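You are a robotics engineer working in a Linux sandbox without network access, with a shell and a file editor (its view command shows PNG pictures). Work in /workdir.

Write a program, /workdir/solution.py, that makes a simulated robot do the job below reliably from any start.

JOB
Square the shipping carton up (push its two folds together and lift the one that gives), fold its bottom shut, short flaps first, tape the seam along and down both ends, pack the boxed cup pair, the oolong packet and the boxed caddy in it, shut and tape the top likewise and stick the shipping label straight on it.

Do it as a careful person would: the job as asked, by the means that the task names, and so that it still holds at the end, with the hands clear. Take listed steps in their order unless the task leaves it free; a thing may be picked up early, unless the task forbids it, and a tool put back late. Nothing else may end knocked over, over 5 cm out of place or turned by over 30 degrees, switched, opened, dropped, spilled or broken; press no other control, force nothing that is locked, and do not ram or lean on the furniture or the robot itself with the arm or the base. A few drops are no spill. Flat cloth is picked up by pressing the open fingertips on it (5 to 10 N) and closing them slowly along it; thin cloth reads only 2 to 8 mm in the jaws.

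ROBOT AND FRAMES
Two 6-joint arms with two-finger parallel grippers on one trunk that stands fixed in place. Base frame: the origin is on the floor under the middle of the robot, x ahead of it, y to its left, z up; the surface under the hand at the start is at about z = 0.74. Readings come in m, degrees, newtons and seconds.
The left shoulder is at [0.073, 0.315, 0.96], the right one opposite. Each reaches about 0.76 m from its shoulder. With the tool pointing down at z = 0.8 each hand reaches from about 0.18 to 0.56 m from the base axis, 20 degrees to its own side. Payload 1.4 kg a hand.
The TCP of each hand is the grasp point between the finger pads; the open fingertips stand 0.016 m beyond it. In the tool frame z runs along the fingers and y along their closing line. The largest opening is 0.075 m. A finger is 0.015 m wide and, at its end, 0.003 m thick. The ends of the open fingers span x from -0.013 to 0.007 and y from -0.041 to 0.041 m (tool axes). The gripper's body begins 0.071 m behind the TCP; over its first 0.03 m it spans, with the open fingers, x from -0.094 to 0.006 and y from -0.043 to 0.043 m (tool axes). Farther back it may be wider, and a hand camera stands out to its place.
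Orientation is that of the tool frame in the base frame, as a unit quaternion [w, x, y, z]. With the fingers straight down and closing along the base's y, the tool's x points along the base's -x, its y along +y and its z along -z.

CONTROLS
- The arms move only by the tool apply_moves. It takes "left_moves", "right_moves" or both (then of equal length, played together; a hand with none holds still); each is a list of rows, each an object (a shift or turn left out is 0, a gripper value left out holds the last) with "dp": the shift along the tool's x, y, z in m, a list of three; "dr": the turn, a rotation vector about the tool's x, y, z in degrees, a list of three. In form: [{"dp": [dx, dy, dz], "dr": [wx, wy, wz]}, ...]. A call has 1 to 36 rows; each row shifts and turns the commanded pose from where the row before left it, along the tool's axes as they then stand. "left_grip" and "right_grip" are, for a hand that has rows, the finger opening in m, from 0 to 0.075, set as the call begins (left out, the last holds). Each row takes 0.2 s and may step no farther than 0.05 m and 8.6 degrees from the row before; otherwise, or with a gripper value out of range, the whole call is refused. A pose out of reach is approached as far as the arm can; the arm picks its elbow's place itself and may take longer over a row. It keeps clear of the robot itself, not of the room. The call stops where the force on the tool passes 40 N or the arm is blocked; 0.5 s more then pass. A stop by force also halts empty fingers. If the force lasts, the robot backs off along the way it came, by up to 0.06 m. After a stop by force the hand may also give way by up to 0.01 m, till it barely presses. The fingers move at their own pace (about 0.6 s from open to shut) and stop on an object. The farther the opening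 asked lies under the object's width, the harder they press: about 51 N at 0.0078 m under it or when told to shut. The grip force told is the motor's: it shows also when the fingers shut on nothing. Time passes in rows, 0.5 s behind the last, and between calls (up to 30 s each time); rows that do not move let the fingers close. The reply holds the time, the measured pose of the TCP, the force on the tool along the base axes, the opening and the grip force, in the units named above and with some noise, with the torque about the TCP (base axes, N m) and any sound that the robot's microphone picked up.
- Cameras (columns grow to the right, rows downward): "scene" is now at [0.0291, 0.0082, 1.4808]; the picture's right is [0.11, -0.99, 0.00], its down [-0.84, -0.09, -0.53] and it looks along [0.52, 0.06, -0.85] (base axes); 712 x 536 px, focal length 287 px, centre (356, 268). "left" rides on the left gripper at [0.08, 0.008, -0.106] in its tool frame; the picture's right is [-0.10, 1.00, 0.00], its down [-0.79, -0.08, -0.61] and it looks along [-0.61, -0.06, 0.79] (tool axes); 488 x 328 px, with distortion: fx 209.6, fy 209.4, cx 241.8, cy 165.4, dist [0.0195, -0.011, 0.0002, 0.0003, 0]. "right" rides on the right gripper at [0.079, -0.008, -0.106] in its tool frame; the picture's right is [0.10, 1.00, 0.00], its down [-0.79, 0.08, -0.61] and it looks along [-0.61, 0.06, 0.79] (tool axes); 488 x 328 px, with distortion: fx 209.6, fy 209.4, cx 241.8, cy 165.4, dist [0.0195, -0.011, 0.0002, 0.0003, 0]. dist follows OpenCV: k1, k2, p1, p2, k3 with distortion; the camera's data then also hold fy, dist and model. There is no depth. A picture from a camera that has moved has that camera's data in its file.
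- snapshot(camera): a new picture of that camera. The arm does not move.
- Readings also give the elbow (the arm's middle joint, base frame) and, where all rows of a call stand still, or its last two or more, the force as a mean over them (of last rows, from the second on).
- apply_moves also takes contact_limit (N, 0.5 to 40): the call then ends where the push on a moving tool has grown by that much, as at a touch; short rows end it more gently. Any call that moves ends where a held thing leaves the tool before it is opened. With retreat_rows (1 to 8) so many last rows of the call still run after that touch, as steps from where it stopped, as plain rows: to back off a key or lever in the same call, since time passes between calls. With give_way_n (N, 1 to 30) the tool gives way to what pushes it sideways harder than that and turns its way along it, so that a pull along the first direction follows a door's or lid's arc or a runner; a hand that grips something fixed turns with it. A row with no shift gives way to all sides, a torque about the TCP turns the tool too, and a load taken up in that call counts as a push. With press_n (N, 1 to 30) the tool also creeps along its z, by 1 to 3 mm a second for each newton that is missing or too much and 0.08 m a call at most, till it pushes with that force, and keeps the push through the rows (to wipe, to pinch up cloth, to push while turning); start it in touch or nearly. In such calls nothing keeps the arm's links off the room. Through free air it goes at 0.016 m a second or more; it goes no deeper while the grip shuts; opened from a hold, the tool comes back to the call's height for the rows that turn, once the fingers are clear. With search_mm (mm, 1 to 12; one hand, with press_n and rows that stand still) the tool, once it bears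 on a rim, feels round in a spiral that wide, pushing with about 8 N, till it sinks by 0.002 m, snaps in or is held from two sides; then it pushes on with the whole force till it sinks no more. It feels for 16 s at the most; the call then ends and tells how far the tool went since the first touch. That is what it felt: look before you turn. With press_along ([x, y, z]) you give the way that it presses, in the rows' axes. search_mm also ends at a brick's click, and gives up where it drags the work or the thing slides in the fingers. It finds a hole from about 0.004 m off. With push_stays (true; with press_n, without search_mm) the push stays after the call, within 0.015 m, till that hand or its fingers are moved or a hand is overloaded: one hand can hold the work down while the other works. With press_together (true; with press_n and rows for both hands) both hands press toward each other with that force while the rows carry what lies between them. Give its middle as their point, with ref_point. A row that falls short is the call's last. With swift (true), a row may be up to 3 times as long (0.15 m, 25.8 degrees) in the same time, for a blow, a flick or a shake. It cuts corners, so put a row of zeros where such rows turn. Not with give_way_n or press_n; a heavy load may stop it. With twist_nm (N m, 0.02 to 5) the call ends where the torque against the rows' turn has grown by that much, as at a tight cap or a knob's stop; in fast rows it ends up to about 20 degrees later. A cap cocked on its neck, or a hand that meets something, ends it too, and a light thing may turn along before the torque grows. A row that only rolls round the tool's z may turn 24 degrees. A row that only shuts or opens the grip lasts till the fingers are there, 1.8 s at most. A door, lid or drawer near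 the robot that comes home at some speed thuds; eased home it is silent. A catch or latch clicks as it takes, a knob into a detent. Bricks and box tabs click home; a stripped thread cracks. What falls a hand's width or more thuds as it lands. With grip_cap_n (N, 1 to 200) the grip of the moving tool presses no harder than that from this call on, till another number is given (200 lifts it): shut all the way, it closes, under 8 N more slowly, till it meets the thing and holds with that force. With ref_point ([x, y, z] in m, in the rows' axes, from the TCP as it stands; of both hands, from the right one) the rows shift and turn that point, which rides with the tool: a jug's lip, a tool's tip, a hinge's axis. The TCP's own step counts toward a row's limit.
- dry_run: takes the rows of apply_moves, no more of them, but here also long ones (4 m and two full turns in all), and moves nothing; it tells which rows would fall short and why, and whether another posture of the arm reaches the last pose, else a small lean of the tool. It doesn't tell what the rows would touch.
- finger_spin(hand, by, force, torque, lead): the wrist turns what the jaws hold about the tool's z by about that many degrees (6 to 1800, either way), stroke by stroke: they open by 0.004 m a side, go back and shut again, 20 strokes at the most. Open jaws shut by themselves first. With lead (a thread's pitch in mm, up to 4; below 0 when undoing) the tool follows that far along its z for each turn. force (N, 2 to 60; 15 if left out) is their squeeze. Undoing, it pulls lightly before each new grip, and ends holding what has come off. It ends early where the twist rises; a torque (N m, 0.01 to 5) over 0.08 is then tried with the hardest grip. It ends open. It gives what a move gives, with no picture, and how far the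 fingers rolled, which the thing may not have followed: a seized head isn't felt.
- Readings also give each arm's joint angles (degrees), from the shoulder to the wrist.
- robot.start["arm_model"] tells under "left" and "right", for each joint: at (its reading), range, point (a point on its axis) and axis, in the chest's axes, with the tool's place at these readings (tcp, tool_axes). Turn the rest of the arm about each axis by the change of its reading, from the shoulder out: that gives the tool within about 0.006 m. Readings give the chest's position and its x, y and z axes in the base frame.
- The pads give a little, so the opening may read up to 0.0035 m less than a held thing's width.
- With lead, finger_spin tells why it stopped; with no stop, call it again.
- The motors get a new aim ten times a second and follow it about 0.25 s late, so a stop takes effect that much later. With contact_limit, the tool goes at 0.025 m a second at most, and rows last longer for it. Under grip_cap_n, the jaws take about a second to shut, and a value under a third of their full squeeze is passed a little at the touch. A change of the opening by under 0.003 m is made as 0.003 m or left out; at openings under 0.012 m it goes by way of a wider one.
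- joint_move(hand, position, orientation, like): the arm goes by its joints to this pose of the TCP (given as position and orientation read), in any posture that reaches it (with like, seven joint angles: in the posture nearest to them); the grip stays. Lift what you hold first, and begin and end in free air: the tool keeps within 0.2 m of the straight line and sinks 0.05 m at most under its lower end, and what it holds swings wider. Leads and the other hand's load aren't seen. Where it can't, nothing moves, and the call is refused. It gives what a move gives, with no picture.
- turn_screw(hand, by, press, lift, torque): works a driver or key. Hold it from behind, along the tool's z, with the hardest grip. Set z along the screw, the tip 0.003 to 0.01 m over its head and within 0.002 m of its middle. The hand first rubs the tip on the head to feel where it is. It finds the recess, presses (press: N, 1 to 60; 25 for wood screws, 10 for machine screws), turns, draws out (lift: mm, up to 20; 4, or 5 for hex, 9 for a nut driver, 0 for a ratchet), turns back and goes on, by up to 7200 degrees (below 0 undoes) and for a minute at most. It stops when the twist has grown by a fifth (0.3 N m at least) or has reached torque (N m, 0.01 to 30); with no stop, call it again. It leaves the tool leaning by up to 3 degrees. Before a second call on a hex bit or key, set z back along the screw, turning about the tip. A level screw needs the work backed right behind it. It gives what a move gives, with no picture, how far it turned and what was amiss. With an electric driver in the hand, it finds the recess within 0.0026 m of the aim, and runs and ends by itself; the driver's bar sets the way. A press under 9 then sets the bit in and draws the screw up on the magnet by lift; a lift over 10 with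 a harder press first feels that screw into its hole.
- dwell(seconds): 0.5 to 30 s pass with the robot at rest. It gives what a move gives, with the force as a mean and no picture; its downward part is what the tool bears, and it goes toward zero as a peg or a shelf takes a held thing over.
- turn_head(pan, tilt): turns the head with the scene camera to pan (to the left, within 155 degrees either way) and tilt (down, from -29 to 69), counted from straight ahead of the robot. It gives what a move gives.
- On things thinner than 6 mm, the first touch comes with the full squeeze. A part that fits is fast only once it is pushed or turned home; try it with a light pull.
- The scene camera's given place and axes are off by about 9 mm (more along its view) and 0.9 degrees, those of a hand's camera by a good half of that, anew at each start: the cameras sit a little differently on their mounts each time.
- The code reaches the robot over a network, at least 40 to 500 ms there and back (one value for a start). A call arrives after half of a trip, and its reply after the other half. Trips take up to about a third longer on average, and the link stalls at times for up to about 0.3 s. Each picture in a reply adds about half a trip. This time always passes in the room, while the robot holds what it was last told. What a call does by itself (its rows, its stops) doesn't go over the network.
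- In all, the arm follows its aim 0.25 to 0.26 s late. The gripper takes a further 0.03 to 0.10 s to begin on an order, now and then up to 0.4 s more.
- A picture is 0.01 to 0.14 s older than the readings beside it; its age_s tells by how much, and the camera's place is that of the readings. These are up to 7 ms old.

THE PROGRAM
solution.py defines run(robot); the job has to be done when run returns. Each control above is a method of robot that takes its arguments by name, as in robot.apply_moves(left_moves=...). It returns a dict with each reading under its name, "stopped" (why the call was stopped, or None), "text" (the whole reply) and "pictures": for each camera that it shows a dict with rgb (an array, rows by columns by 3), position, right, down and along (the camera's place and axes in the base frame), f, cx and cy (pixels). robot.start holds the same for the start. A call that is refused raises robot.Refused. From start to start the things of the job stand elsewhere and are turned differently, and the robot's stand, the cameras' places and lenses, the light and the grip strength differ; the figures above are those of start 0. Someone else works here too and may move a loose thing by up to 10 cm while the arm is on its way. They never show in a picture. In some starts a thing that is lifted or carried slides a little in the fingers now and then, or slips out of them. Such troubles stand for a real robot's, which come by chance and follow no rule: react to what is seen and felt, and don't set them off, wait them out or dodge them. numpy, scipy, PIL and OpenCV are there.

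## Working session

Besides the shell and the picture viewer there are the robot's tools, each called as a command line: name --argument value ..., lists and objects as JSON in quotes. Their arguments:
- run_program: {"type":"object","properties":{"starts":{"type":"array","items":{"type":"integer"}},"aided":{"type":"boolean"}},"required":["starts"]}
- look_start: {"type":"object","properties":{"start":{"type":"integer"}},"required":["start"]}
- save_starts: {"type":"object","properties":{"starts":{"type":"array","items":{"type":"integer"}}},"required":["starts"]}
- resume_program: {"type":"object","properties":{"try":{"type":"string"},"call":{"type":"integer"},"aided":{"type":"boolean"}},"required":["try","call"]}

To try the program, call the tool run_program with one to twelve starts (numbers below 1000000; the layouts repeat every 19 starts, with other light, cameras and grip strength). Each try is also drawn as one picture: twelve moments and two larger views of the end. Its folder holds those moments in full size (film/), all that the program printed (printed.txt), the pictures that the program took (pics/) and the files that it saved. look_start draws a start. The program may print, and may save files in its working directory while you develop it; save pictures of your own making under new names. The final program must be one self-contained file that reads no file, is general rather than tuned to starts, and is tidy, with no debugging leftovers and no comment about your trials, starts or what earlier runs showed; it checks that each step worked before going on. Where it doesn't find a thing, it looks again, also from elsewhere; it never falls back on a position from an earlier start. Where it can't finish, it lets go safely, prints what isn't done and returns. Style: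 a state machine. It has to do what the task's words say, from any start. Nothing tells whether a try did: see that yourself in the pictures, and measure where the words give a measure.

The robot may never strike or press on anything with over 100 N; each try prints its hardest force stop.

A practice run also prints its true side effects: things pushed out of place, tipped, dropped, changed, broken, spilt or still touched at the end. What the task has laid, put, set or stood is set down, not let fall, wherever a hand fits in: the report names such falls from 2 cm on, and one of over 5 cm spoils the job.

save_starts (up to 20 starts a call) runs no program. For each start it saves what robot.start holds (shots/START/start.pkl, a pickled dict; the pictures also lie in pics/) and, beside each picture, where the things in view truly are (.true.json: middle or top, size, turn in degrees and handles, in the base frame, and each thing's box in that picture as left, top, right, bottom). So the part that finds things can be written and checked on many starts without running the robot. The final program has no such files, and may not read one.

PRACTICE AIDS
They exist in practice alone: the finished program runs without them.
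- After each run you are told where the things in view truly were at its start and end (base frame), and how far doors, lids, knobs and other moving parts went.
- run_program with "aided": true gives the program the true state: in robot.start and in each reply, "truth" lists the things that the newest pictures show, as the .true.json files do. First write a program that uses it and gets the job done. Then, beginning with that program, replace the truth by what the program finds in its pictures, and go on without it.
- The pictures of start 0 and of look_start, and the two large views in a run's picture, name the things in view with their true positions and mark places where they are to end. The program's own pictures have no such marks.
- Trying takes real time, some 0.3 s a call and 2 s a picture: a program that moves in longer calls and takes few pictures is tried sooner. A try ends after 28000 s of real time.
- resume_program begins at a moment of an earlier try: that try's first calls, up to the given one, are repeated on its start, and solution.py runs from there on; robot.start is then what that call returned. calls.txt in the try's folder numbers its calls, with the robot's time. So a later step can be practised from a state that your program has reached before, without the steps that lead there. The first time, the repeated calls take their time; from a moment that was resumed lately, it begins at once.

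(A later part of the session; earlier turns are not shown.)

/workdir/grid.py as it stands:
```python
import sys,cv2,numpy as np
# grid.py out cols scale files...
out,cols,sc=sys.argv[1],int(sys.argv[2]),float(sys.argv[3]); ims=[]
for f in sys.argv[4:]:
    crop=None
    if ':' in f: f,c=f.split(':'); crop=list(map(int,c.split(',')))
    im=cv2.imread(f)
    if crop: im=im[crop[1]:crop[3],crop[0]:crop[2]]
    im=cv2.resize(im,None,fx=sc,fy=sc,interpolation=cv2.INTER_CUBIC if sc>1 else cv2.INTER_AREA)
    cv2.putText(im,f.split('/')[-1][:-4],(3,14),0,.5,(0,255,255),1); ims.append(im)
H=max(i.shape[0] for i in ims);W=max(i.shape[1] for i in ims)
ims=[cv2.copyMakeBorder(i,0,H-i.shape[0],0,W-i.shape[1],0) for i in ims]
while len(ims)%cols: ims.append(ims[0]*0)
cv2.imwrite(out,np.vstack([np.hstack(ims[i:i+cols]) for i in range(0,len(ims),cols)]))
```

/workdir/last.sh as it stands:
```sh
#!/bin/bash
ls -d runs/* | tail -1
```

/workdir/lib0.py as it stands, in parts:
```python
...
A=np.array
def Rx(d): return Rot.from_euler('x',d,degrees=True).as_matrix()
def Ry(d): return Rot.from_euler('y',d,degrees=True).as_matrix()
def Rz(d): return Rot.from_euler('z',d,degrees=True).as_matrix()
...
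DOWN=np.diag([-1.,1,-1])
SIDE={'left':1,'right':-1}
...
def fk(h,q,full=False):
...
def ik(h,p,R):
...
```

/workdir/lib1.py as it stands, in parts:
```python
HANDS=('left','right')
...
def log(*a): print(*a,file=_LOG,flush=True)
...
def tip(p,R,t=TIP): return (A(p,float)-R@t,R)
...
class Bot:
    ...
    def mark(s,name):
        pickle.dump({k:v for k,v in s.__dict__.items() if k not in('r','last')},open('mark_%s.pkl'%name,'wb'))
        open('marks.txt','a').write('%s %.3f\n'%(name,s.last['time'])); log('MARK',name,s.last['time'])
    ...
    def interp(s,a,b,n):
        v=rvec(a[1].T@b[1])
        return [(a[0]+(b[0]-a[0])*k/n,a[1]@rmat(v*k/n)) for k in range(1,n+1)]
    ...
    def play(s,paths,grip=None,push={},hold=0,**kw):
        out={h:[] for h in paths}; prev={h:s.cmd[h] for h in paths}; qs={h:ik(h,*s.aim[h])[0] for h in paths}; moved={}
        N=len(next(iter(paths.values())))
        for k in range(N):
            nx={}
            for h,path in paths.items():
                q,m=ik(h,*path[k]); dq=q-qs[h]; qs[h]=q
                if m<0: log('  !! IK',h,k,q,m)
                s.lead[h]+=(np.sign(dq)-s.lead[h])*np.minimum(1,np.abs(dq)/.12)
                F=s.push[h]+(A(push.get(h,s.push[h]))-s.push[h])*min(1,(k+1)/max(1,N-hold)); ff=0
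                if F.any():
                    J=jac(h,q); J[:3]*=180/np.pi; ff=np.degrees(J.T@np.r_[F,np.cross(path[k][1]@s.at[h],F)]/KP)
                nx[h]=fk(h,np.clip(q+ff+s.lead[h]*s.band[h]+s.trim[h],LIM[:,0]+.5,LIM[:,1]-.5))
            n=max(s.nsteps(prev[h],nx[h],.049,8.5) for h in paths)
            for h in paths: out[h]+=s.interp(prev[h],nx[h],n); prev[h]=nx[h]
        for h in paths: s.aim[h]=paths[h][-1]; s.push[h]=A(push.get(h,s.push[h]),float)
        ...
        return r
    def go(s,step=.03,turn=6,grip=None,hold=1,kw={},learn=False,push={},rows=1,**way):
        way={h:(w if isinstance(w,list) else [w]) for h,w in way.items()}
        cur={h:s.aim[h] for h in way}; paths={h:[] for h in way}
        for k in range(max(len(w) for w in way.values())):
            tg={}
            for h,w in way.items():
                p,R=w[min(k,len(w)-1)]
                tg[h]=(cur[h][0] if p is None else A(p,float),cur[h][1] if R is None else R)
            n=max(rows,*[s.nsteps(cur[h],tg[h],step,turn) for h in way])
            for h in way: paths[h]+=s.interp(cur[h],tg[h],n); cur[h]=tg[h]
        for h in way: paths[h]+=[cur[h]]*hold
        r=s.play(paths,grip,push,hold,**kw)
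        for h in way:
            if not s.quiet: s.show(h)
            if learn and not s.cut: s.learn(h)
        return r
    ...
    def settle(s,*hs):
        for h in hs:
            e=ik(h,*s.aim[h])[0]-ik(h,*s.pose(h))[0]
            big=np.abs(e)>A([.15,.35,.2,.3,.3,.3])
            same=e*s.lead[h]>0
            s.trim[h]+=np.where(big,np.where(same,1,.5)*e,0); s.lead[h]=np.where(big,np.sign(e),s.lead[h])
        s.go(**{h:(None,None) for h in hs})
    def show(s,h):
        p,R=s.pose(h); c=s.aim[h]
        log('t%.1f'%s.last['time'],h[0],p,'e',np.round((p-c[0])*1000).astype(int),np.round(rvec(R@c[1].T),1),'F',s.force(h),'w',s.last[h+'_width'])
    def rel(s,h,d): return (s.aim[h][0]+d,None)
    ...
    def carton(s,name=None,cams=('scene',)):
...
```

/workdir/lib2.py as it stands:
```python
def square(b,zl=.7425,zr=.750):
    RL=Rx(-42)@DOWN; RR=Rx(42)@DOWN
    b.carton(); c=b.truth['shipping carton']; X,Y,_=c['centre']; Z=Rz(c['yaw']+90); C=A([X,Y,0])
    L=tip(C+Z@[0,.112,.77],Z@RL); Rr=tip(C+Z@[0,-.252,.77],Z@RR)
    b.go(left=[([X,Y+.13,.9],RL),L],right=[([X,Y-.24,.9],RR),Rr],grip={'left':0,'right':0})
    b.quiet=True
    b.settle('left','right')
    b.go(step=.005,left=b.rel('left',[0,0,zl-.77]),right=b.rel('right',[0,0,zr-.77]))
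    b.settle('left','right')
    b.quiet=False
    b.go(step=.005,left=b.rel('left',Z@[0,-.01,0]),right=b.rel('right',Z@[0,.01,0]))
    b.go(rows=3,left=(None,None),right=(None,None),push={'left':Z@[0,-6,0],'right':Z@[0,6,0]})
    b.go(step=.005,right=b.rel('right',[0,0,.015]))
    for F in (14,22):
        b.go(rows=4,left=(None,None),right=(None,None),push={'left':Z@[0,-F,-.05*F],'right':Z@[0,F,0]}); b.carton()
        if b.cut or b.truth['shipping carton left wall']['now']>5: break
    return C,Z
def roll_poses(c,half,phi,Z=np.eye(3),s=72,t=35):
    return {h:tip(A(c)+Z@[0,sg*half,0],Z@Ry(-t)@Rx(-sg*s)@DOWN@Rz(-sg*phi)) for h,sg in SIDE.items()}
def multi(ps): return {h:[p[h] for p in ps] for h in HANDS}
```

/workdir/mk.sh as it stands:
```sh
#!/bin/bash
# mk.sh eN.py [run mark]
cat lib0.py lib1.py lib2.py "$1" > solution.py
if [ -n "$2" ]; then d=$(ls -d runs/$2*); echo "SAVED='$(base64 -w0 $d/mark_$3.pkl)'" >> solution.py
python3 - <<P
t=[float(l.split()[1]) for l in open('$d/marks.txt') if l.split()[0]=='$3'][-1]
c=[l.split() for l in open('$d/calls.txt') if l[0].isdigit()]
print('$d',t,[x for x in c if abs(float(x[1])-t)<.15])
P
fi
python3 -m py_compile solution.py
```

```bash
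cd /workdir; d=$(./last.sh); cut -c1-230 $d/log.txt; python3 grid.py tmp/a.png 4 1.3 $(for k in a b c d e f g; do echo $d/${k}_s.png:180,130,540,400; done)
```

```text
t50.9 l [0.4474 0.1859 0.814 ] e [-1  1 -2] [ 0.5  0.3 -0.2] F [0.3 1.2 0.9] w 0.0
t50.9 r [ 0.4473 -0.0958  0.8098] e [-1 -1 -6] [-0.4  0.4  0.1] F [-1.2 -0.3  1.3] w 0.0
t52.2 l [0.4482 0.1855 0.8144] e [ 0  1 -2] [0.2 0.3 0.2] F [ 2.3  1.8 -2.5] w 0.0
t52.2 r [ 0.4484 -0.0956  0.8116] e [ 0 -1 -5] [-0.3  0.4 -0.2] F [ 1.8  0.1 -2.1] w 0.0
   CARTON a front c [0.454, 0.051, 0.742] yaw -90.0 tilt 0 |in [0.412, 0.051, 0.813] -90.0 | bbf=0 btf=0 bw=95 fbf=0 ftf=0 lbf=0 ltf=1 lw=84 rbf=0 rtf=0
t53.7 l [0.4479 0.1656 0.8141] e [ 0  2 -2] [-0.4  0.3  0.5] F [ 2.   3.1 -2.1] w 0.0
t53.7 r [ 0.4495 -0.0761  0.8154] e [ 1 -3 -1] [-0.   0.1 -0.3] F [-1.9 -2.7  2.5] w 0.0
t55.1 l [0.4477 0.1643 0.8144] e [-1  1 -2] [-0.3  0.1  0.3] F [ 0.6  6.1 -2.7] w 0.0
t55.1 r [ 0.4507 -0.0748  0.816 ] e [ 2 -1  0] [-0.1 -0.3 -0.5] F [ 0.2 -7.2  1.2] w 0.0
   CARTON b front c [0.458, 0.053, 0.742] yaw -90.0 tilt 0 |in [0.416, 0.052, 0.814] -90.0 | bbf=0 btf=0 bw=95 fbf=0 ftf=0 lbf=0 ltf=1 lw=84 rbf=0 rtf=0
t57.4 l [0.4152 0.1401 0.9043] e [1 2 1] [-0.5 -0.5 -0.2] F [ 2.   5.6 -1.9] w 0.0
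t57.4 r [ 0.4185 -0.0995  0.9005] e [ 4 -1 -3] [-0.6 -0.7 -0.8] F [ 1.2 -5.  -1.4] w 0.0
   CARTON c front c [0.423, 0.03, 0.828] yaw -90.0 tilt 2 | bbf=0 btf=0 bw=95 fbf=0 ftf=0 lbf=0 ltf=1 lw=84 rbf=0 rtf=0
t60.1 l [0.4165 0.1419 0.9052] e [2 4 0] [ 0.1 -1.5  0.2] F [-0.8  7.3  0.5] w 0.0
t60.1 r [ 0.4177 -0.1005  0.9001] e [ 3 -3 -5] [-0.9 -0.2 -0.9] F [ 0.4 -7.9  0.5] w 0.0
   CARTON d front c [0.377, 0.031, 0.848] yaw -91.0 tilt 46 |in [0.399, 0.028, 0.928] -91.0 | bbf=0 bw=95 fbf=0 ftf=0 lbf=0 ltf=1 lw=84 rbf=0 rtf=0 rw=84
  !! IK right 8 [  5.2889  33.2255 131.979  -31.4254  21.4606 121.9104] -3.9104326791507447
  !! IK right 9 [  5.2889  33.2255 131.979  -31.4254  21.4606 121.9104] -3.9104326791507162
t62.8 l [0.4161 0.1418 0.9054] e [ 0  4 -1] [-0.2  0.2  0.6] F [ 1.8  7.4 -1.9] w 0.0
t62.8 r [ 0.4163 -0.1001  0.9019] e [ 0 -2 -5] [-1.7 -5.5  0.7] F [ 1.9 -6.2 -1.5] w 0.0
   CARTON e front c [0.356, 0.029, 0.894] yaw -91.0 tilt 90 |in [0.428, 0.027, 0.936] -91.0 | bbf=0 btf=0 bw=94 fbf=0 ftf=0 lbf=0 ltf=1 lw=85 rbf=0 rw=85
MARK a 62.8
  !! IK right 0 [  5.2889  34.7869 131.9489 -32.9568  21.4606 121.9104] -3.9104326791507162
  !! IK right 1 [  5.2889  36.3687 131.8688 -34.4584  21.4606 121.9104] -3.9104326791507162
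  !! IK right 2 [  5.2889  37.9687 131.7386 -35.9282  21.4606 121.9104] -3.9104326791507162
  !! IK right 3 [  5.2889  39.5846 131.5587 -37.3641  21.4606 121.9104] -3.9104326791507162
  !! IK right 4 [  5.2889  41.2141 131.3291 -38.7641  21.4606 121.9104] -3.9104326791507162
  !! IK right 5 [  5.2889  42.8552 131.0503 -40.1264  21.4606 121.9104] -3.9104326791507162
  !! IK right 6 [  5.2889  42.8552 131.0503 -40.1264  21.4606 121.9104] -3.9104326791507162
t64.9 l [0.4189 0.1423 0.8683] e [2 4 4] [-0.4 -0.2  0.4] F [-2.3  7.9  2.8] w 0.0
t64.9 r [ 0.4173 -0.0994  0.8668] e [ 1 -2  3] [-0.8 -7.1  1.3] F [-2.5 -8.7  3.9] w 0.0
   CARTON f front c [0.358, 0.029, 0.859] yaw -92.0 tilt 90 |in [0.429, 0.027, 0.901] -92.0 | bbf=0 btf=0 bw=93 fbf=0 ftf=0 lbf=0 ltf=1 lw=86 rbf=0 rw=86
  !! IK right 0 [  5.2889  42.8552 131.0503 -40.1264  21.4606 121.9104] -3.9104326791507162
  !! IK right 1 [  5.2889  42.8552 131.0503 -40.1264  21.4606 121.9104] -3.9104326791507162
  !! IK right 2 [  5.2889  42.8552 131.0503 -40.1264  21.4606 121.9104] -3.9104326791507162
  !! IK right 3 [  5.2889  42.8552 131.0503 -40.1264  21.4606 121.9104] -3.9104326791507162
t66.5 l [0.4201 0.1434 0.8682] e [4 6 4] [-0.6 -0.7  0.7] F [-1.8  2.6  2.6] w 0.0
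t66.5 r [ 0.4185 -0.1004  0.8668] e [ 2 -3  3] [-0.8 -7.3  1.1] F [-3.2 -3.4  2.2] w 0.0
  !! IK right 0 [  3.7482  42.4205 130.6674 -36.4476  20.3748 118.8476] -0.8476137765359795
t68.0 l [0.4179 0.1776 0.8645] e [1 3 1] [ 0.1 -0.6  0.4] F [-2.  -1.5  0.5] w 0.0
t68.0 r [ 0.4202 -0.1367  0.8617] e [ 4 -2 -2] [-0.4 -0.1 -0.5] F [-0.2  1.3 -2.2] w 0.0
   CARTON g front c [0.358, 0.029, 0.859] yaw -92.0 tilt 90 |in [0.43, 0.027, 0.901] -92.0 | btf=0 bw=93 fbf=0 ftf=0 lbf=0 ltf=1 lw=86 rbf=0 rw=86
    shipping carton {'centre': [0.358, 0.029, 0.859], 'size': [0.2, 0.096, 0.004], 'yaw': -92.0, 'tilt': 90, 'foot_top_z': [0.811, 0.907]}
    shipping carton inside {'top': [0.43, 0.027, 0.901], 'size': [0.188, 0.128], 'yaw': -92.0}
    shipping carton right wall {'centre': [0.426, -0.08, 0.859], 'axis': [0.0, 0.0, 1.0], 'pivot': [0.357, -0.071, 0.859], 'now': 86.1}
    shipping carton left wall {'centre': [0.434, 0.124, 0.859], 'axis': [0.0, 0.0, 1.0], 'pivot': [0.503, 0.115, 0.859], 'now': 86.1}
    shipping carton left bottom flap {'centre': [0.434, 0.124, 0.939], 'handles': [[0.456, 0.122, 0.966]], 'axis': [0.99, -0.1, 0.0], 'pivot': [0.434, 0.124, 0.903], 'now': 0.0}
    shipping carton right bottom flap {'centre': [0.426, -0.079, 0.939], 'handles': [[0.404, -0.077, 0.966]], 'axis': [-0.99, 0.1, 0.0], 'pivot': [0.426, -0.079, 0.903], 'now': -0.0}
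    shipping carton left top flap {'centre': [0.434, 0.123, 0.779], 'handles': [[0.434, 0.123, 0.752]], 'axis': [-0.99, 0.1, 0.0], 'pivot': [0.434, 0.124, 0.815], 'now': 1.1}
    shipping carton back wall {'centre': [0.501, 0.015, 0.859], 'axis': [0.0, 0.0, 1.0], 'pivot': [0.496, -0.085, 0.859], 'now': 93.9}
    shipping carton front bottom flap {'centre': [0.358, 0.029, 0.943], 'handles': [[0.36, 0.062, 0.97]], 'axis': [0.03, 1.0, 0.0], 'pivot': [0.358, 0.029, 0.907], 'now': 0.1}
    shipping carton front top flap {'centre': [0.358, 0.029, 0.775], 'handles': [[0.358, 0.029, 0.748]], 'axis': [-0.03, -1.0, 0.0], 'pivot': [0.358, 0.029, 0.811], 'now': 0.0}
    shipping carton back top flap {'centre': [0.501, 0.015, 0.775], 'handles': [[0.501, 0.015, 0.748]], 'axis': [0.03, 1.0, 0.0], 'pivot': [0.501, 0.015, 0.811], 'now': 0.8}
MARK b 68.0
```

View /workdir/tmp/a.png

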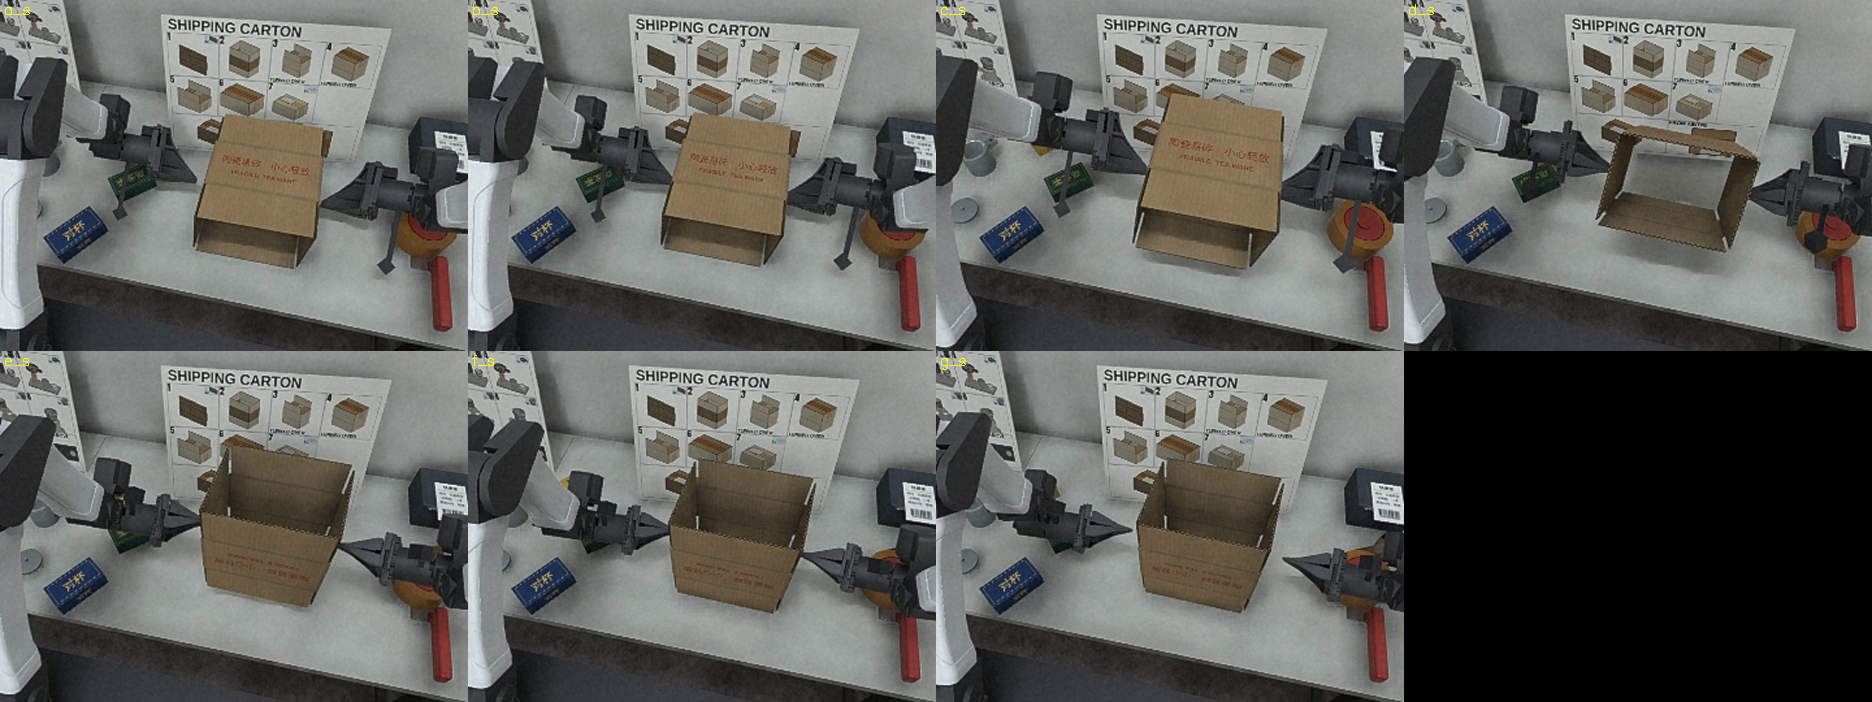

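```bash
cd /workdir; cat > e11.py <<'E'
def run(robot):
    b=Bot(robot)
    C=A([.43,.022,.903]); Z=Rz(-4)
    def at(h,a,r=.056,s=45,t=15,off=.003):
        sg=SIDE[h]; a=math.radians(a)
        p=C+Z@[0,sg*(.102-r*math.sin(a)+off*math.cos(a)),r*math.cos(a)+off*math.sin(a)]
        return tip(p,Z@Ry(-t)@Rx(-sg*s)@Rz(-sg*90)@DOWN)
    b.go(**{h:[b.rel(h,[0,SIDE[h]*.02,.1]),at(h,-25,s=60)] for h in HANDS}); b.settle(*HANDS); b.carton('a')
    b.go(step=.012,**{h:[at(h,a,s=60-a/5) for a in (-10,10,30,50)] for h in HANDS}); b.carton('b')
    b.go(step=.012,**{h:[at(h,a,s=60-a/5) for a in (70,90)] for h in HANDS}); b.carton('c')
    b.mark('a')
    if not b.cut:
        for a in (105,120,135,150):
            b.go(step=.012,**{h:at(h,a,s=35,r=.045) for h in HANDS}); b.carton('d%d'%a)
            if b.cut: break
    b.go(step=.012,**{h:[at(h,a,s=35,r=.05) for a in (90,60,30,0)] for h in HANDS}); b.carton('e')
    robot.dwell(seconds=10); b.carton('f')
    b.mark('b')
E
./mk.sh e11.py 015 b; tail -3 runs/015*/calls.txt
```

```text
runs/015_start2 68.0 [['59', '68.0', 's', 'apply_moves'], ['60', '68.1', 's', 'snapshot']]
58 66.5 s apply_moves
59 68.0 s apply_moves
60 68.1 s snapshot
```

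resume_program --try "015_start2" --call 60 --aided true

```text
start 2: the program ran to its end; ended at 92 s after 11 calls; force stops 0; side effects: pc carton right bottom is still touched; pc carton left bottom is still touched; pc carton front bottom is still touched; picture: runs/016_start2/film.png
truly, at the start (base frame, m): shipping carton middle [0.451, 0.109, 0.742], turned -90.0 degrees; boxed cup pair middle [0.312, 0.384, 0.759], turned -35.0 degrees; shipping carton inside top [0.408, 0.109, 0.813], turned -90.0 degrees; oolong packet middle [0.453, 0.318, 0.757], turned 132.0 degrees; boxed caddy middle [0.554, 0.417, 0.76], turned -129.0 degrees; shipping label middle [0.628, -0.335, 0.815], turned -90.0 degrees; shipping carton back bottom flap middle [0.366, -0.03, 0.751], turned to 0.0 degrees (shut 90.0, open 0.0); millstone lid middle [0.345, 0.51, 0.752], turned 90.0 degrees; shipping carton back wall middle [0.45, -0.031, 0.751], turned to 178.0 degrees (shut 90.0, open 0.0); shipping carton front bottom flap middle [0.367, 0.109, 0.742], turned to 0.0 degrees (shut 90.0, open 0.0); millstone bowl middle [0.475, 0.524, 0.771], turned -30.0 degrees; shipping carton left bottom flap middle [0.371, 0.14, 0.748], turned to 0.0 degrees (shut 90.0, open 0.0); shipping carton left wall middle [0.451, 0.139, 0.748], turned to 2.0 degrees (shut 90.0, open 0.0); infuser basket middle [0.335, 0.6, 0.758], turned 90.0 degrees; shipping carton back top flap middle [0.534, -0.031, 0.751], turned to 0.0 degrees (shut 90.0, open 0.0); shipping carton left top flap middle [0.531, 0.139, 0.748], turned to 0.0 degrees (shut 90.0, open 0.0)
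truly, at the end (base frame, m): shipping carton middle [0.361, 0.015, 0.859], turned -85.0 degrees; boxed cup pair middle [0.312, 0.384, 0.759], turned -35.0 degrees; shipping carton inside top [0.433, 0.021, 0.901], turned -85.0 degrees; oolong packet middle [0.453, 0.318, 0.757], turned 132.0 degrees; shipping label middle [0.628, -0.335, 0.815], turned -90.0 degrees; shipping carton right bottom flap middle [0.439, -0.063, 0.939], turned to 4.1 degrees (shut 90.0, open 0.0); shipping carton right wall middle [0.44, -0.065, 0.859], turned to 102.6 degrees (shut 90.0, open 0.0); shipping carton front bottom flap middle [0.36, 0.014, 0.943], turned to -2.1 degrees (shut 90.0, open 0.0); shipping carton left bottom flap middle [0.42, 0.136, 0.939], turned to 3.0 degrees (shut 90.0, open 0.0); shipping carton back bottom flap middle [0.498, 0.058, 0.943], turned to 0.0 degrees (shut 90.0, open 0.0); shipping carton left wall middle [0.42, 0.138, 0.859], turned to 102.6 degrees (shut 90.0, open 0.0); shipping carton right top flap middle [0.439, -0.065, 0.779], turned to -0.0 degrees (shut 90.0, open 0.0); shipping carton back wall middle [0.498, 0.058, 0.859], turned to 77.4 degrees (shut 90.0, open 0.0); shipping carton front top flap middle [0.361, 0.015, 0.775], turned to -0.0 degrees (shut 90.0, open 0.0); shipping carton back top flap middle [0.498, 0.058, 0.775], turned to 0.9 degrees (shut 90.0, open 0.0); shipping carton left top flap middle [0.42, 0.137, 0.779], turned to 1.1 degrees (shut 90.0, open 0.0)
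truly, parts that move: shipping carton back bottom flap turns from 90 (shut) to 0 (open) degrees: 0 at the start, 0 to 0 on the way, 0 at the end; shipping carton back wall turns from 90 (shut) to 0 (open) degrees: 178 at the start, 77.4 to 178 on the way, 77.4 at the end; shipping carton front bottom flap turns from 90 (shut) to 0 (open) degrees: 0 at the start, -2.1 to 0.1 on the way, -2.1 at the end; shipping carton left bottom flap turns from 90 (shut) to 0 (open) degrees: 0 at the start, 0 to 3 on the way, 3 at the end; shipping carton left wall turns from 90 (shut) to 0 (open) degrees: 2 at the start, 2 to 102.6 on the way, 102.6 at the end; shipping carton back top flap turns from 90 (shut) to 0 (open) degrees: 0 at the start, 0 to 0.9 on the way, 0.9 at the end; shipping carton left top flap turns from 90 (shut) to 0 (open) degrees: 0 at the start, 0 to 1.1 on the way, 1.1 at the end; shipping carton right wall turns from 90 (shut) to 0 (open) degrees: 84.7 at the start, 84.7 to 102.6 on the way, 102.6 at the end
```

```bash
cd /workdir; cat > show.sh <<'E'
#!/bin/bash
# show.sh crop scale cols names...
d=$(./last.sh); crop=$1; sc=$2; cols=$3; shift 3; f=""
for k in "$@"; do [ -f $d/${k}_s.png ] && f="$f $d/${k}_s.png:$crop"; [ -f $d/$k.png ] && f="$f $d/$k.png"; done
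python3 grid.py tmp/a.png $cols $sc $f
E
chmod +x show.sh; cut -c1-230 $(./last.sh)/log.txt; ./show.sh 200,110,520,380 1.3 4 a b c d105 d120 d135 d150 e
```

```text
  !! IK right 6 [ -3.3485  19.062  131.5112  -2.7346  17.4825 124.2981] -6.298082175126638
  !! IK right 7 [ -2.9145  17.7164 133.9705  -6.5939  18.2795 132.972 ] -14.971988782591723
  !! IK right 8 [ -2.4181  16.3318 136.2113  -9.9095  19.1972 141.3797] -23.379682222385526
  !! IK left 9 [ -9.5021  18.0162 127.0845  20.118   18.2088 123.2128] -5.212824908944484
  !! IK right 9 [ -1.8597  14.8963 138.2193 -12.6406  20.222  149.5091] -31.509116368557216
  !! IK left 10 [ -9.0767  16.3564 128.6335  18.401   19.0831 130.9211] -12.921062619035553
  !! IK right 10 [ -1.2412  13.4022 139.9841 -14.769   21.3382 157.3629] -39.36292803061812
  !! IK left 11 [ -8.5997  14.733  129.9139  17.18    20.0041 138.3927] -20.392672132170873
  !! IK right 11 [ -0.5656  11.8484 141.4971 -16.2956  22.5295 164.9537] -46.953706342156636
  !! IK left 12 [ -8.0742  13.1602 130.9204  16.4325  20.9579 145.643 ] -27.642982625676893
  !! IK right 12 [  0.1619  10.2422 142.751  -17.2365  23.7785 172.2998] -54.29977961771644
  !! IK left 13 [ -7.5044  11.656  131.65    16.1278  21.9302 152.6887] -34.688654444526634
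  !! IK right 13 [  0.9346   8.5999 143.7389 -17.6206  25.0669 179.4219] -61.42191410272417
  !! IK left 14 [ -6.896   10.2421 132.1017  16.2298  22.9072 159.546 ] -41.54595426280042
  !! IK right 14 [   1.7438    6.9464  144.4556  -17.4873   26.376  -173.659 ] -55.65901871323439
  !! IK left 15 [ -6.2559   8.942  132.2768  16.6984  23.8749 166.2297] -48.22970370047963
  !! IK right 15 [   2.5794    5.3136  144.8974  -16.8842   27.6868 -166.9235] -48.92352682631659
  !! IK left 16 [ -5.5923   7.7802 132.1791  17.4919  24.8196 172.7528] -54.75275392145616
  !! IK right 16 [   3.4296    3.7389  145.0634  -15.8657   28.9798 -160.3543] -42.35431677262068
  !! IK left 17 [ -4.9141   6.7801 131.8148  18.5683  25.7284 179.1258] -61.125843083409166
  !! IK right 17 [   4.2817    2.2616  144.9561  -14.4901   30.236  -153.9366] -35.93662720870361
  !! IK left 18 [  -4.2312    5.9623  131.1927   19.8866   26.5888 -174.6423] -56.64228569698767
  !! IK right 18 [   5.1221    0.9208  144.5814  -12.817    31.4367 -147.6582] -29.658228860121028
  !! IK left 19 [  -3.5534    5.3442  130.3239   21.4082   27.3893 -168.5446] -50.544603830394664
  !! IK right 19 [   5.9375   -0.2484  143.9494  -10.9048   32.5647 -141.5092] -23.509208978200036
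  !! IK left 20 [  -2.8906    4.9383  129.2216   23.098    28.1197 -162.5754] -44.5754296982405
  !! IK right 20 [   6.715    -1.217   143.0736   -8.8084   33.6042 -135.4816] -17.4816285087783
  !! IK left 21 [  -2.2521    4.7521  127.901    24.9243   28.7713 -156.73  ] -38.73003049129693
  !! IK right 21 [   7.4426   -1.9632  141.9707   -6.577    34.5413 -129.5691] -11.569116461801315
  !! IK left 22 [  -1.6462    4.788   126.3783   26.8595   29.3369 -151.0042] -33.004234018603086
  !! IK right 22 [   8.11     -2.4739  140.6595   -4.2535   35.365  -123.7664] -5.766447950770569
  !! IK left 23 [  -1.0805    5.0441  124.671    28.8795   29.8111 -145.3941] -27.394077817434805
  !! IK right 23 [   8.7088   -2.7437  139.161    -1.8738   36.0667 -118.0691] -0.06913862631152767
  !! IK left 24 [  -0.561     5.514   122.797    30.964    30.1903 -139.8955] -21.895511822375482
  !! IK left 25 [  -0.0922    6.1883  120.7747   33.0953   30.4726 -134.5042] -16.50416175216617
  !! IK left 26 [   0.3226    7.0545  118.6225   35.2583   30.6579 -129.2152] -11.215153207736108
  !! IK left 27 [   0.6816    8.0987  116.3588   37.4397   30.7475 -124.023 ] -6.022991229557107
  !! IK left 28 [   0.9844    9.3051  114.002    39.6273   30.7438 -118.9215] -0.9214866479814532
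  >> right hand out of reach, approached as far as the arm can: row 15 (row 15: joint 6 at its end (1 is at the shoulder); short by 0.003 m and 6.0 degrees)
t71.7 l [0.4009 0.1773 0.9749] e [0 0 0] [0. 0. 0.] F [ 2.   2.4 -0.7] w 0.0
t71.7 r [ 0.3785 -0.1304  0.9734] e [0 0 0] [0. 0. 0.] F [ 2.3 -0.1 -1. ] w 0.0
t72.7 l [0.4035 0.1779 0.9768] e [3 1 2] [ 0.2 -1.   0.3] F [ 2.1  2.1 -1.5] w 0.0
t72.7 r [ 0.3791 -0.1308  0.9732] e [1 0 0] [ 0.1  0.5 -0.4] F [ 0.3 -0.1 -0.4] w 0.0
   CARTON a front c [0.358, 0.029, 0.859] yaw -92.0 tilt 90 |in [0.43, 0.027, 0.901] -92.0 | bbf=0 bw=93 fbf=0 ftf=0 lbf=0 ltf=1 lw=86 rbf=0 rtf=0 rw=86
  !! IK left 0 [ -7.7015  10.5125 132.5111  15.1508  21.9105 121.5532] -3.5532052646946823
  !! IK left 1 [ -7.2812   9.4843 133.2889  14.688   22.6761 127.5014] -9.501374731492817
  !! IK left 2 [ -6.8255   8.4667 133.9161  14.4787  23.4475 133.3584] -15.358395601457005
  !! IK left 3 [ -6.3368   7.4716 134.3881  14.5084  24.2176 139.1316] -21.131617418842268
  !! IK left 4 [ -5.8183   6.5121 134.7014  14.7611  24.9792 144.8274] -26.82743659228896
  !! IK left 5 [ -5.274    5.6025 134.8533  15.2194  25.7252 150.4512] -32.45117068366031
  !! IK left 6 [ -4.7084   4.7577 134.8424  15.8651  26.4485 156.007 ] -38.00702538986164
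  !! IK left 7 [ -4.1269   3.9923 134.6682  16.679   27.142  161.4981] -43.49813618460058
  !! IK left 8 [ -3.535    3.3205 134.3319  17.6422  27.7991 166.9267] -48.92666824511926
  !! IK left 9 [ -2.9388   2.7555 133.8358  18.7357  28.4133 172.294 ] -54.29395969490207
  !! IK left 10 [ -2.3446   2.3083 133.1837  19.9413  28.9785 177.6007] -59.600694355167036
  !! IK left 11 [  -1.7588    1.9885  132.3805   21.2415   29.4893 -177.1529] -59.15290873053499
  !! IK left 12 [  -1.1873    1.8029  131.4323   22.6204   29.941  -171.9669] -53.96690056489541
  !! IK left 13 [  -0.6361    1.7562  130.3463   24.0629   30.3294 -166.8414] -48.841412411594234
  !! IK left 14 [  -0.1105    1.8506  129.1306   25.5556   30.6515 -161.7765] -43.77647939006275
  !! IK left 15 [   0.3849    2.086   127.7937   27.0864   30.9048 -156.7719] -38.77188389134756
  !! IK left 16 [   0.8459    2.4604  126.3451   28.6444   31.0881 -151.827 ] -33.827023100867876
  !! IK left 17 [   1.2695    2.9698  124.7945   30.2197   31.2007 -146.9408] -28.940802754009383
  !! IK left 18 [   1.653     3.6086  123.1519   31.8036   31.2431 -142.1116] -24.111557253317102
  !! IK left 19 [   1.9949    4.3702  121.4277   33.3877   31.2165 -137.337 ] -19.336994584451247
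  !! IK left 20 [   2.2942    5.2466  119.6323   34.9645   31.1226 -132.6142] -14.614163178121629
  !! IK left 21 [   2.5509    6.2294  117.7765   36.5267   30.9641 -127.9394] -9.93943701725992
  !! IK left 22 [   2.7653    7.3092  115.871    38.0671   30.7439 -123.3085] -5.308514871013713
  !! IK left 23 [   2.9384    8.4766  113.9267   39.5785   30.4657 -118.7164] -0.7164294984092976
  >> left hand out of reach, approached as far as the arm can: row 12 (row 12: joint 6 at its end (1 is at the shoulder); short by 0.004 m and 7.0 degrees)
t75.8 l [0.3809 0.1473 0.9944] e [0 0 0] [0. 0. 0.] F [-0.5  1.   0. ] w 0.0
t75.8 r [ 0.396  -0.1225  0.9655] e [0 0 0] [0. 0. 0.] F [-2.8  0.3  0.3] w 0.0
   CARTON b front c [0.358, 0.029, 0.859] yaw -92.0 tilt 90 |in [0.43, 0.027, 0.901] -92.0 | bbf=0 bw=93 fbf=0 ftf=0 lbf=0 ltf=1 lw=86 rbf=0 rtf=0 rw=86
  !! IK left 0 [ -1.0768  -0.2048 135.7219  14.6702  30.9646 125.5912] -7.591194562691413
  !! IK left 1 [ -0.0588  -1.3717 137.3301  12.2583  32.326  133.5707] -15.570672962924988
  !! IK left 2 [  1.056   -2.4835 138.6906  10.254   33.7996 141.397 ] -23.396968910154186
  !! IK left 3 [  2.2593  -3.5242 139.7905   8.661   35.3649 149.0669] -31.066905979487643
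  !! IK left 4 [  3.5398  -4.4757 140.6206   7.4721  36.9989 156.5812] -38.5811911983227
  !! IK left 5 [  4.8828  -5.3181 141.1751   6.6707  38.6759 163.9429] -45.94291466590616
  !! IK left 6 [  6.2703  -6.0304 141.4517   6.233   40.3688 171.1563] -53.15633522906086
  !! IK left 7 [  7.6821  -6.592  141.4515   6.1294  42.049  178.226 ] -60.22599910872225
  !! IK left 8 [   9.0963   -6.9842  141.1792    6.3271   43.6881 -174.8438] -56.843818192470025
  !! IK left 9 [  10.4902   -7.1916  140.6427    6.7918   45.2579 -168.0494] -50.049389685165096
  !! IK left 10 [  11.8415   -7.2031  139.8528    7.4893   46.7326 -161.3876] -43.38759320720695
  !! IK left 11 [  13.1295   -7.0125  138.823     8.3867   48.0888 -154.8558] -36.85580912846041
  !! IK left 12 [  14.3358   -6.6187  137.5688    9.4534   49.3068 -148.4517] -30.451718935200432
  !! IK left 13 [  15.445    -6.0251  136.1072   10.6611   50.3713 -142.1731] -24.17305631530448
  !! IK left 14 [  16.4454   -5.2393  134.4567   11.9844   51.2713 -136.0174] -18.017352027254702
  !! IK left 15 [  17.3288   -4.2718  132.6361   13.4003   52.     -129.9817] -11.981702520257812
  !! IK left 16 [  18.0908   -3.1352  130.6647   14.8879   52.5551 -124.0626] -6.0625811825103
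  !! IK left 17 [  18.7301   -1.8439  128.5619   16.4284   52.9379 -118.2557] -0.2557011907417035
  >> left hand out of reach, approached as far as the arm can: row 9 (row 9: joint 6 at its end (1 is at the shoulder); short by 0.003 m and 7.0 degrees)
t78.3 l [0.363  0.1091 0.9967] e [0 0 0] [0. 0. 0.] F [1.9 0.2 0.5] w 0.0
t78.3 r [ 0.411  -0.0966  0.9493] e [0 0 0] [0. 0. 0.] F [-2.9 -0.3  0.2] w 0.0
   CARTON c front c [0.357, 0.028, 0.859] yaw -91.0 tilt 90 |in [0.429, 0.027, 0.901] -91.0 | bbf=0 bw=93 fbf=0 ftf=0 lbf=0 ltf=1 lw=86 rbf=1 rtf=0 rw=86
MARK a 78.3
  !! IK left 0 [  8.5274  -8.6575 142.1758   3.1166  44.166  125.3084] -7.308390731529798
  !! IK left 1 [  9.5427  -9.3911 143.6252   1.3017  46.0265 132.4374] -14.437429200858531
  !! IK left 2 [ 10.681  -10.0788 144.8373  -0.1346  48.01   139.4839] -21.483896519939975
  !! IK left 3 [ 11.9299 -10.7046 145.7985  -1.1904  50.0897 146.4495] -28.449494481508935
  !! IK left 4 [ 13.2724 -11.2503 146.498   -1.872   52.2346 153.3372] -35.337173876720016
  !! IK left 5 [ 14.6872 -11.6957 146.9279  -2.193   54.4104 160.1501] -42.15006201249284
  !! IK left 6 [ 16.149  -12.0201 147.0838  -2.1735  56.5804 166.8906] -48.890608588396816
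  !! IK left 7 [ 17.63   -12.204  146.9646  -1.8379  58.7063 173.56  ] -55.55998348553038
  !! IK left 8 [  19.1003  -12.2303  146.5732   -1.2143   60.7499 -179.8423] -61.84226483908208
  !! IK left 9 [  20.5302  -12.0859  145.9161   -0.3327   62.6746 -173.3183] -55.31830099028167
  !! IK left 10 [  21.8911  -11.7627  145.0033    0.7767   64.4469 -166.8719] -48.87187098226889
  !! IK left 11 [  23.1575  -11.2574  143.8481    2.0834   66.0384 -160.508 ] -42.50798765084937
  !! IK left 12 [  24.3076  -10.5721  142.4662    3.5584   67.4259 -154.2325] -36.23248426560204
  !! IK left 13 [  25.3243   -9.7126  140.8752    5.1738   68.5927 -148.0515] -30.05149391879354
  !! IK left 14 [  26.1953   -8.6883  139.0943    6.9034   69.5287 -141.9709] -23.97091293652872
  !! IK left 15 [  26.9134   -7.5109  137.1434    8.7227   70.2295 -135.9959] -17.995900883473155
  !! IK left 16 [  27.4756   -6.1933  135.0429   10.6089   70.6966 -130.1305] -12.130458468815277
  !! IK left 17 [  27.8832   -4.749   132.8129   12.5409   70.9357 -124.3771] -6.377109786961171
  !! IK left 18 [  28.1402   -3.1916  130.4733   14.4994   70.9566 -118.7367] -0.7366994846972119
  >> left hand out of reach, approached as far as the arm can: row 9 (row 9: joint 6 at its end (1 is at the shoulder); short by 0.003 m and 7.0 degrees)
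t81.0 l [0.3553 0.0843 0.9959] e [0 0 0] [0. 0. 0.] F [-0.8  3.9  2.9] w 0.0
t81.0 r [ 0.4263 -0.0827  0.9365] e [0 0 0] [0. 0. 0.] F [-1.8 -1.6  0.3] w 0.0
   CARTON e front c [0.361, 0.015, 0.859] yaw -85.0 tilt 90 |in [0.433, 0.021, 0.901] -85.0 | bbf=0 btf=0 bw=77 fbf=-2 ftf=0 lbf=3 ltf=1 lw=102 rbf=4 rtf=0 rw=102
   CARTON f front c [0.361, 0.015, 0.859] yaw -85.0 tilt 90 |in [0.433, 0.021, 0.901] -85.0 | bbf=0 btf=0 bw=77 fbf=-2 ftf=0 lbf=3 ltf=1 lw=102 rbf=4 rtf=0 rw=102
MARK b 81.0
```

View /workdir/tmp/a.png

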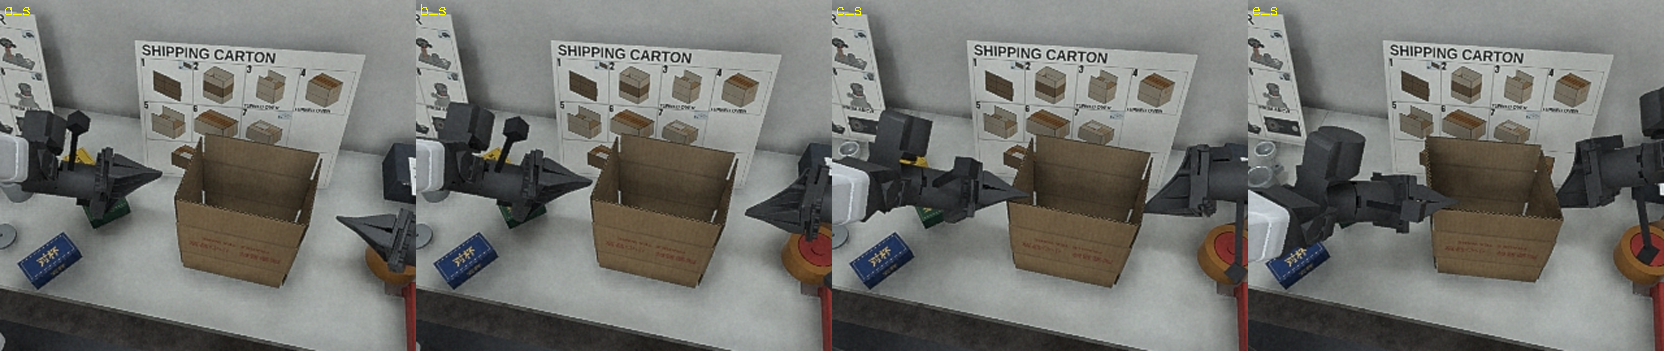

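```bash
cd /workdir; python3 - <<'E'
s=open('lib1.py').read()
s=s.replace("if m<0: log('  !! IK',h,k,q,m)","if m<-1.5: raise RuntimeError('IK %s %d %s %s %.1f'%(h,k,path[k][0],q,m))")
s=s.replace("""            for h in way: paths[h]+=s.interp(cur[h],tg[h],n); cur[h]=tg[h]
""","""            qq={h:(ik(h,*cur[h])[0],ik(h,*tg[h])[0]) for h in way}
            if joints: n=max(n,*[int(np.abs(b-a).max()/turn)+1 for a,b in qq.values()])
            for h in way:
                seg=s.interp(cur[h],tg[h],n); cur[h]=tg[h]; a,b=qq[h]
                paths[h]+=[(p,fk(h,a+(b-a)*(i+1)/n)[1]) for i,(p,R) in enumerate(seg)] if joints else seg
""")
s=s.replace("push={},rows=1,**way","push={},rows=1,joints=False,**way")
open('lib1.py','w').write(s)
s=open('e11.py').read()
s=s.replace("b.go(**{h:[b.rel","b.go(joints=True,**{h:[b.rel")
open('e11.py','w').write(s)
E
./mk.sh e11.py 015 b
```

```text
runs/015_start2 68.0 [['59', '68.0', 's', 'apply_moves'], ['60', '68.1', 's', 'snapshot']]
```

resume_program --try "015_start2" --call 60 --aided true

```text
start 2: the program ran to its end; ended at 101 s after 20 calls; force stops 0; side effects: none; picture: runs/017_start2/film.png
truly, at the start (base frame, m): shipping carton middle [0.451, 0.109, 0.742], turned -90.0 degrees; boxed cup pair middle [0.312, 0.384, 0.759], turned -35.0 degrees; shipping carton inside top [0.408, 0.109, 0.813], turned -90.0 degrees; oolong packet middle [0.453, 0.318, 0.757], turned 132.0 degrees; boxed caddy middle [0.554, 0.417, 0.76], turned -129.0 degrees; shipping label middle [0.628, -0.335, 0.815], turned -90.0 degrees; shipping carton back bottom flap middle [0.366, -0.03, 0.751], turned to 0.0 degrees (shut 90.0, open 0.0); millstone lid middle [0.345, 0.51, 0.752], turned 90.0 degrees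; shipping carton back wall middle [0.45, -0.031, 0.751], turned to 178.0 degrees (shut 90.0, open 0.0); shipping carton front bottom flap middle [0.367, 0.109, 0.742], turned to 0.0 degrees (shut 90.0, open 0.0); millstone bowl middle [0.475, 0.524, 0.771], turned -30.0 degrees; shipping carton left bottom flap middle [0.371, 0.14, 0.748], turned to 0.0 degrees (shut 90.0, open 0.0); shipping carton left wall middle [0.451, 0.139, 0.748], turned to 2.0 degrees (shut 90.0, open 0.0); infuser basket middle [0.335, 0.6, 0.758], turned 90.0 degrees; shipping carton back top flap middle [0.534, -0.031, 0.751], turned to 0.0 degrees (shut 90.0, open 0.0); shipping carton left top flap middle [0.531, 0.139, 0.748], turned to 0.0 degrees (shut 90.0, open 0.0)
truly, at the end (base frame, m): shipping carton middle [0.37, 0.035, 0.859], turned -94.0 degrees; boxed cup pair middle [0.312, 0.384, 0.759], turned -35.0 degrees; shipping carton inside top [0.441, 0.029, 0.901], turned -94.0 degrees; oolong packet middle [0.453, 0.318, 0.757], turned 132.0 degrees; boxed caddy middle [0.554, 0.417, 0.76], turned -129.0 degrees; shipping label middle [0.628, -0.335, 0.815], turned -90.0 degrees; shipping carton right bottom flap middle [0.436, -0.051, 0.929], turned to 43.7 degrees (shut 90.0, open 0.0); shipping carton left bottom flap middle [0.445, 0.098, 0.922], turned to 57.8 degrees (shut 90.0, open 0.0); shipping carton left wall middle [0.449, 0.128, 0.859], turned to 87.6 degrees (shut 90.0, open 0.0); shipping carton right wall middle [0.434, -0.075, 0.859], turned to 87.6 degrees (shut 90.0, open 0.0); shipping carton front bottom flap middle [0.369, 0.035, 0.943], turned to -1.5 degrees (shut 90.0, open 0.0); shipping carton back bottom flap middle [0.513, 0.018, 0.943],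 turned to -1.4 degrees (shut 90.0, open 0.0); shipping carton back wall middle [0.512, 0.019, 0.859], turned to 92.4 degrees (shut 90.0, open 0.0); shipping carton left top flap middle [0.448, 0.127, 0.779], turned to 1.4 degrees (shut 90.0, open 0.0); shipping carton right top flap middle [0.433, -0.075, 0.779], turned to -0.5 degrees (shut 90.0, open 0.0); shipping carton front top flap middle [0.371, 0.035, 0.775], turned to 1.9 degrees (shut 90.0, open 0.0)
truly, parts that move: shipping carton back bottom flap turns from 90 (shut) to 0 (open) degrees: 0 at the start, -4.3 to 0 on the way, -1.4 at the end; shipping carton back wall turns from 90 (shut) to 0 (open) degrees: 178 at the start, 92.4 to 178 on the way, 92.4 at the end; shipping carton front bottom flap turns from 90 (shut) to 0 (open) degrees: 0 at the start, -7.3 to 0.1 on the way, -1.5 at the end; shipping carton left bottom flap turns from 90 (shut) to 0 (open) degrees: 0 at the start, 0 to 111.2 on the way, 57.8 at the end; shipping carton left wall turns from 90 (shut) to 0 (open) degrees: 2 at the start, 2 to 87.6 on the way, 87.6 at the end; shipping carton back top flap turns from 90 (shut) to 0 (open) degrees: 0 at the start, 0 to 19.3 on the way, 14.3 at the end; shipping carton left top flap turns from 90 (shut) to 0 (open) degrees: 0 at the start, 0 to 1.5 on the way, 1.4 at the end; shipping carton right wall turns from 90 (shut) to 0 (open) degrees: 86.1 at the start, 81.7 to 87.6 on the way, 87.6 at the end
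```

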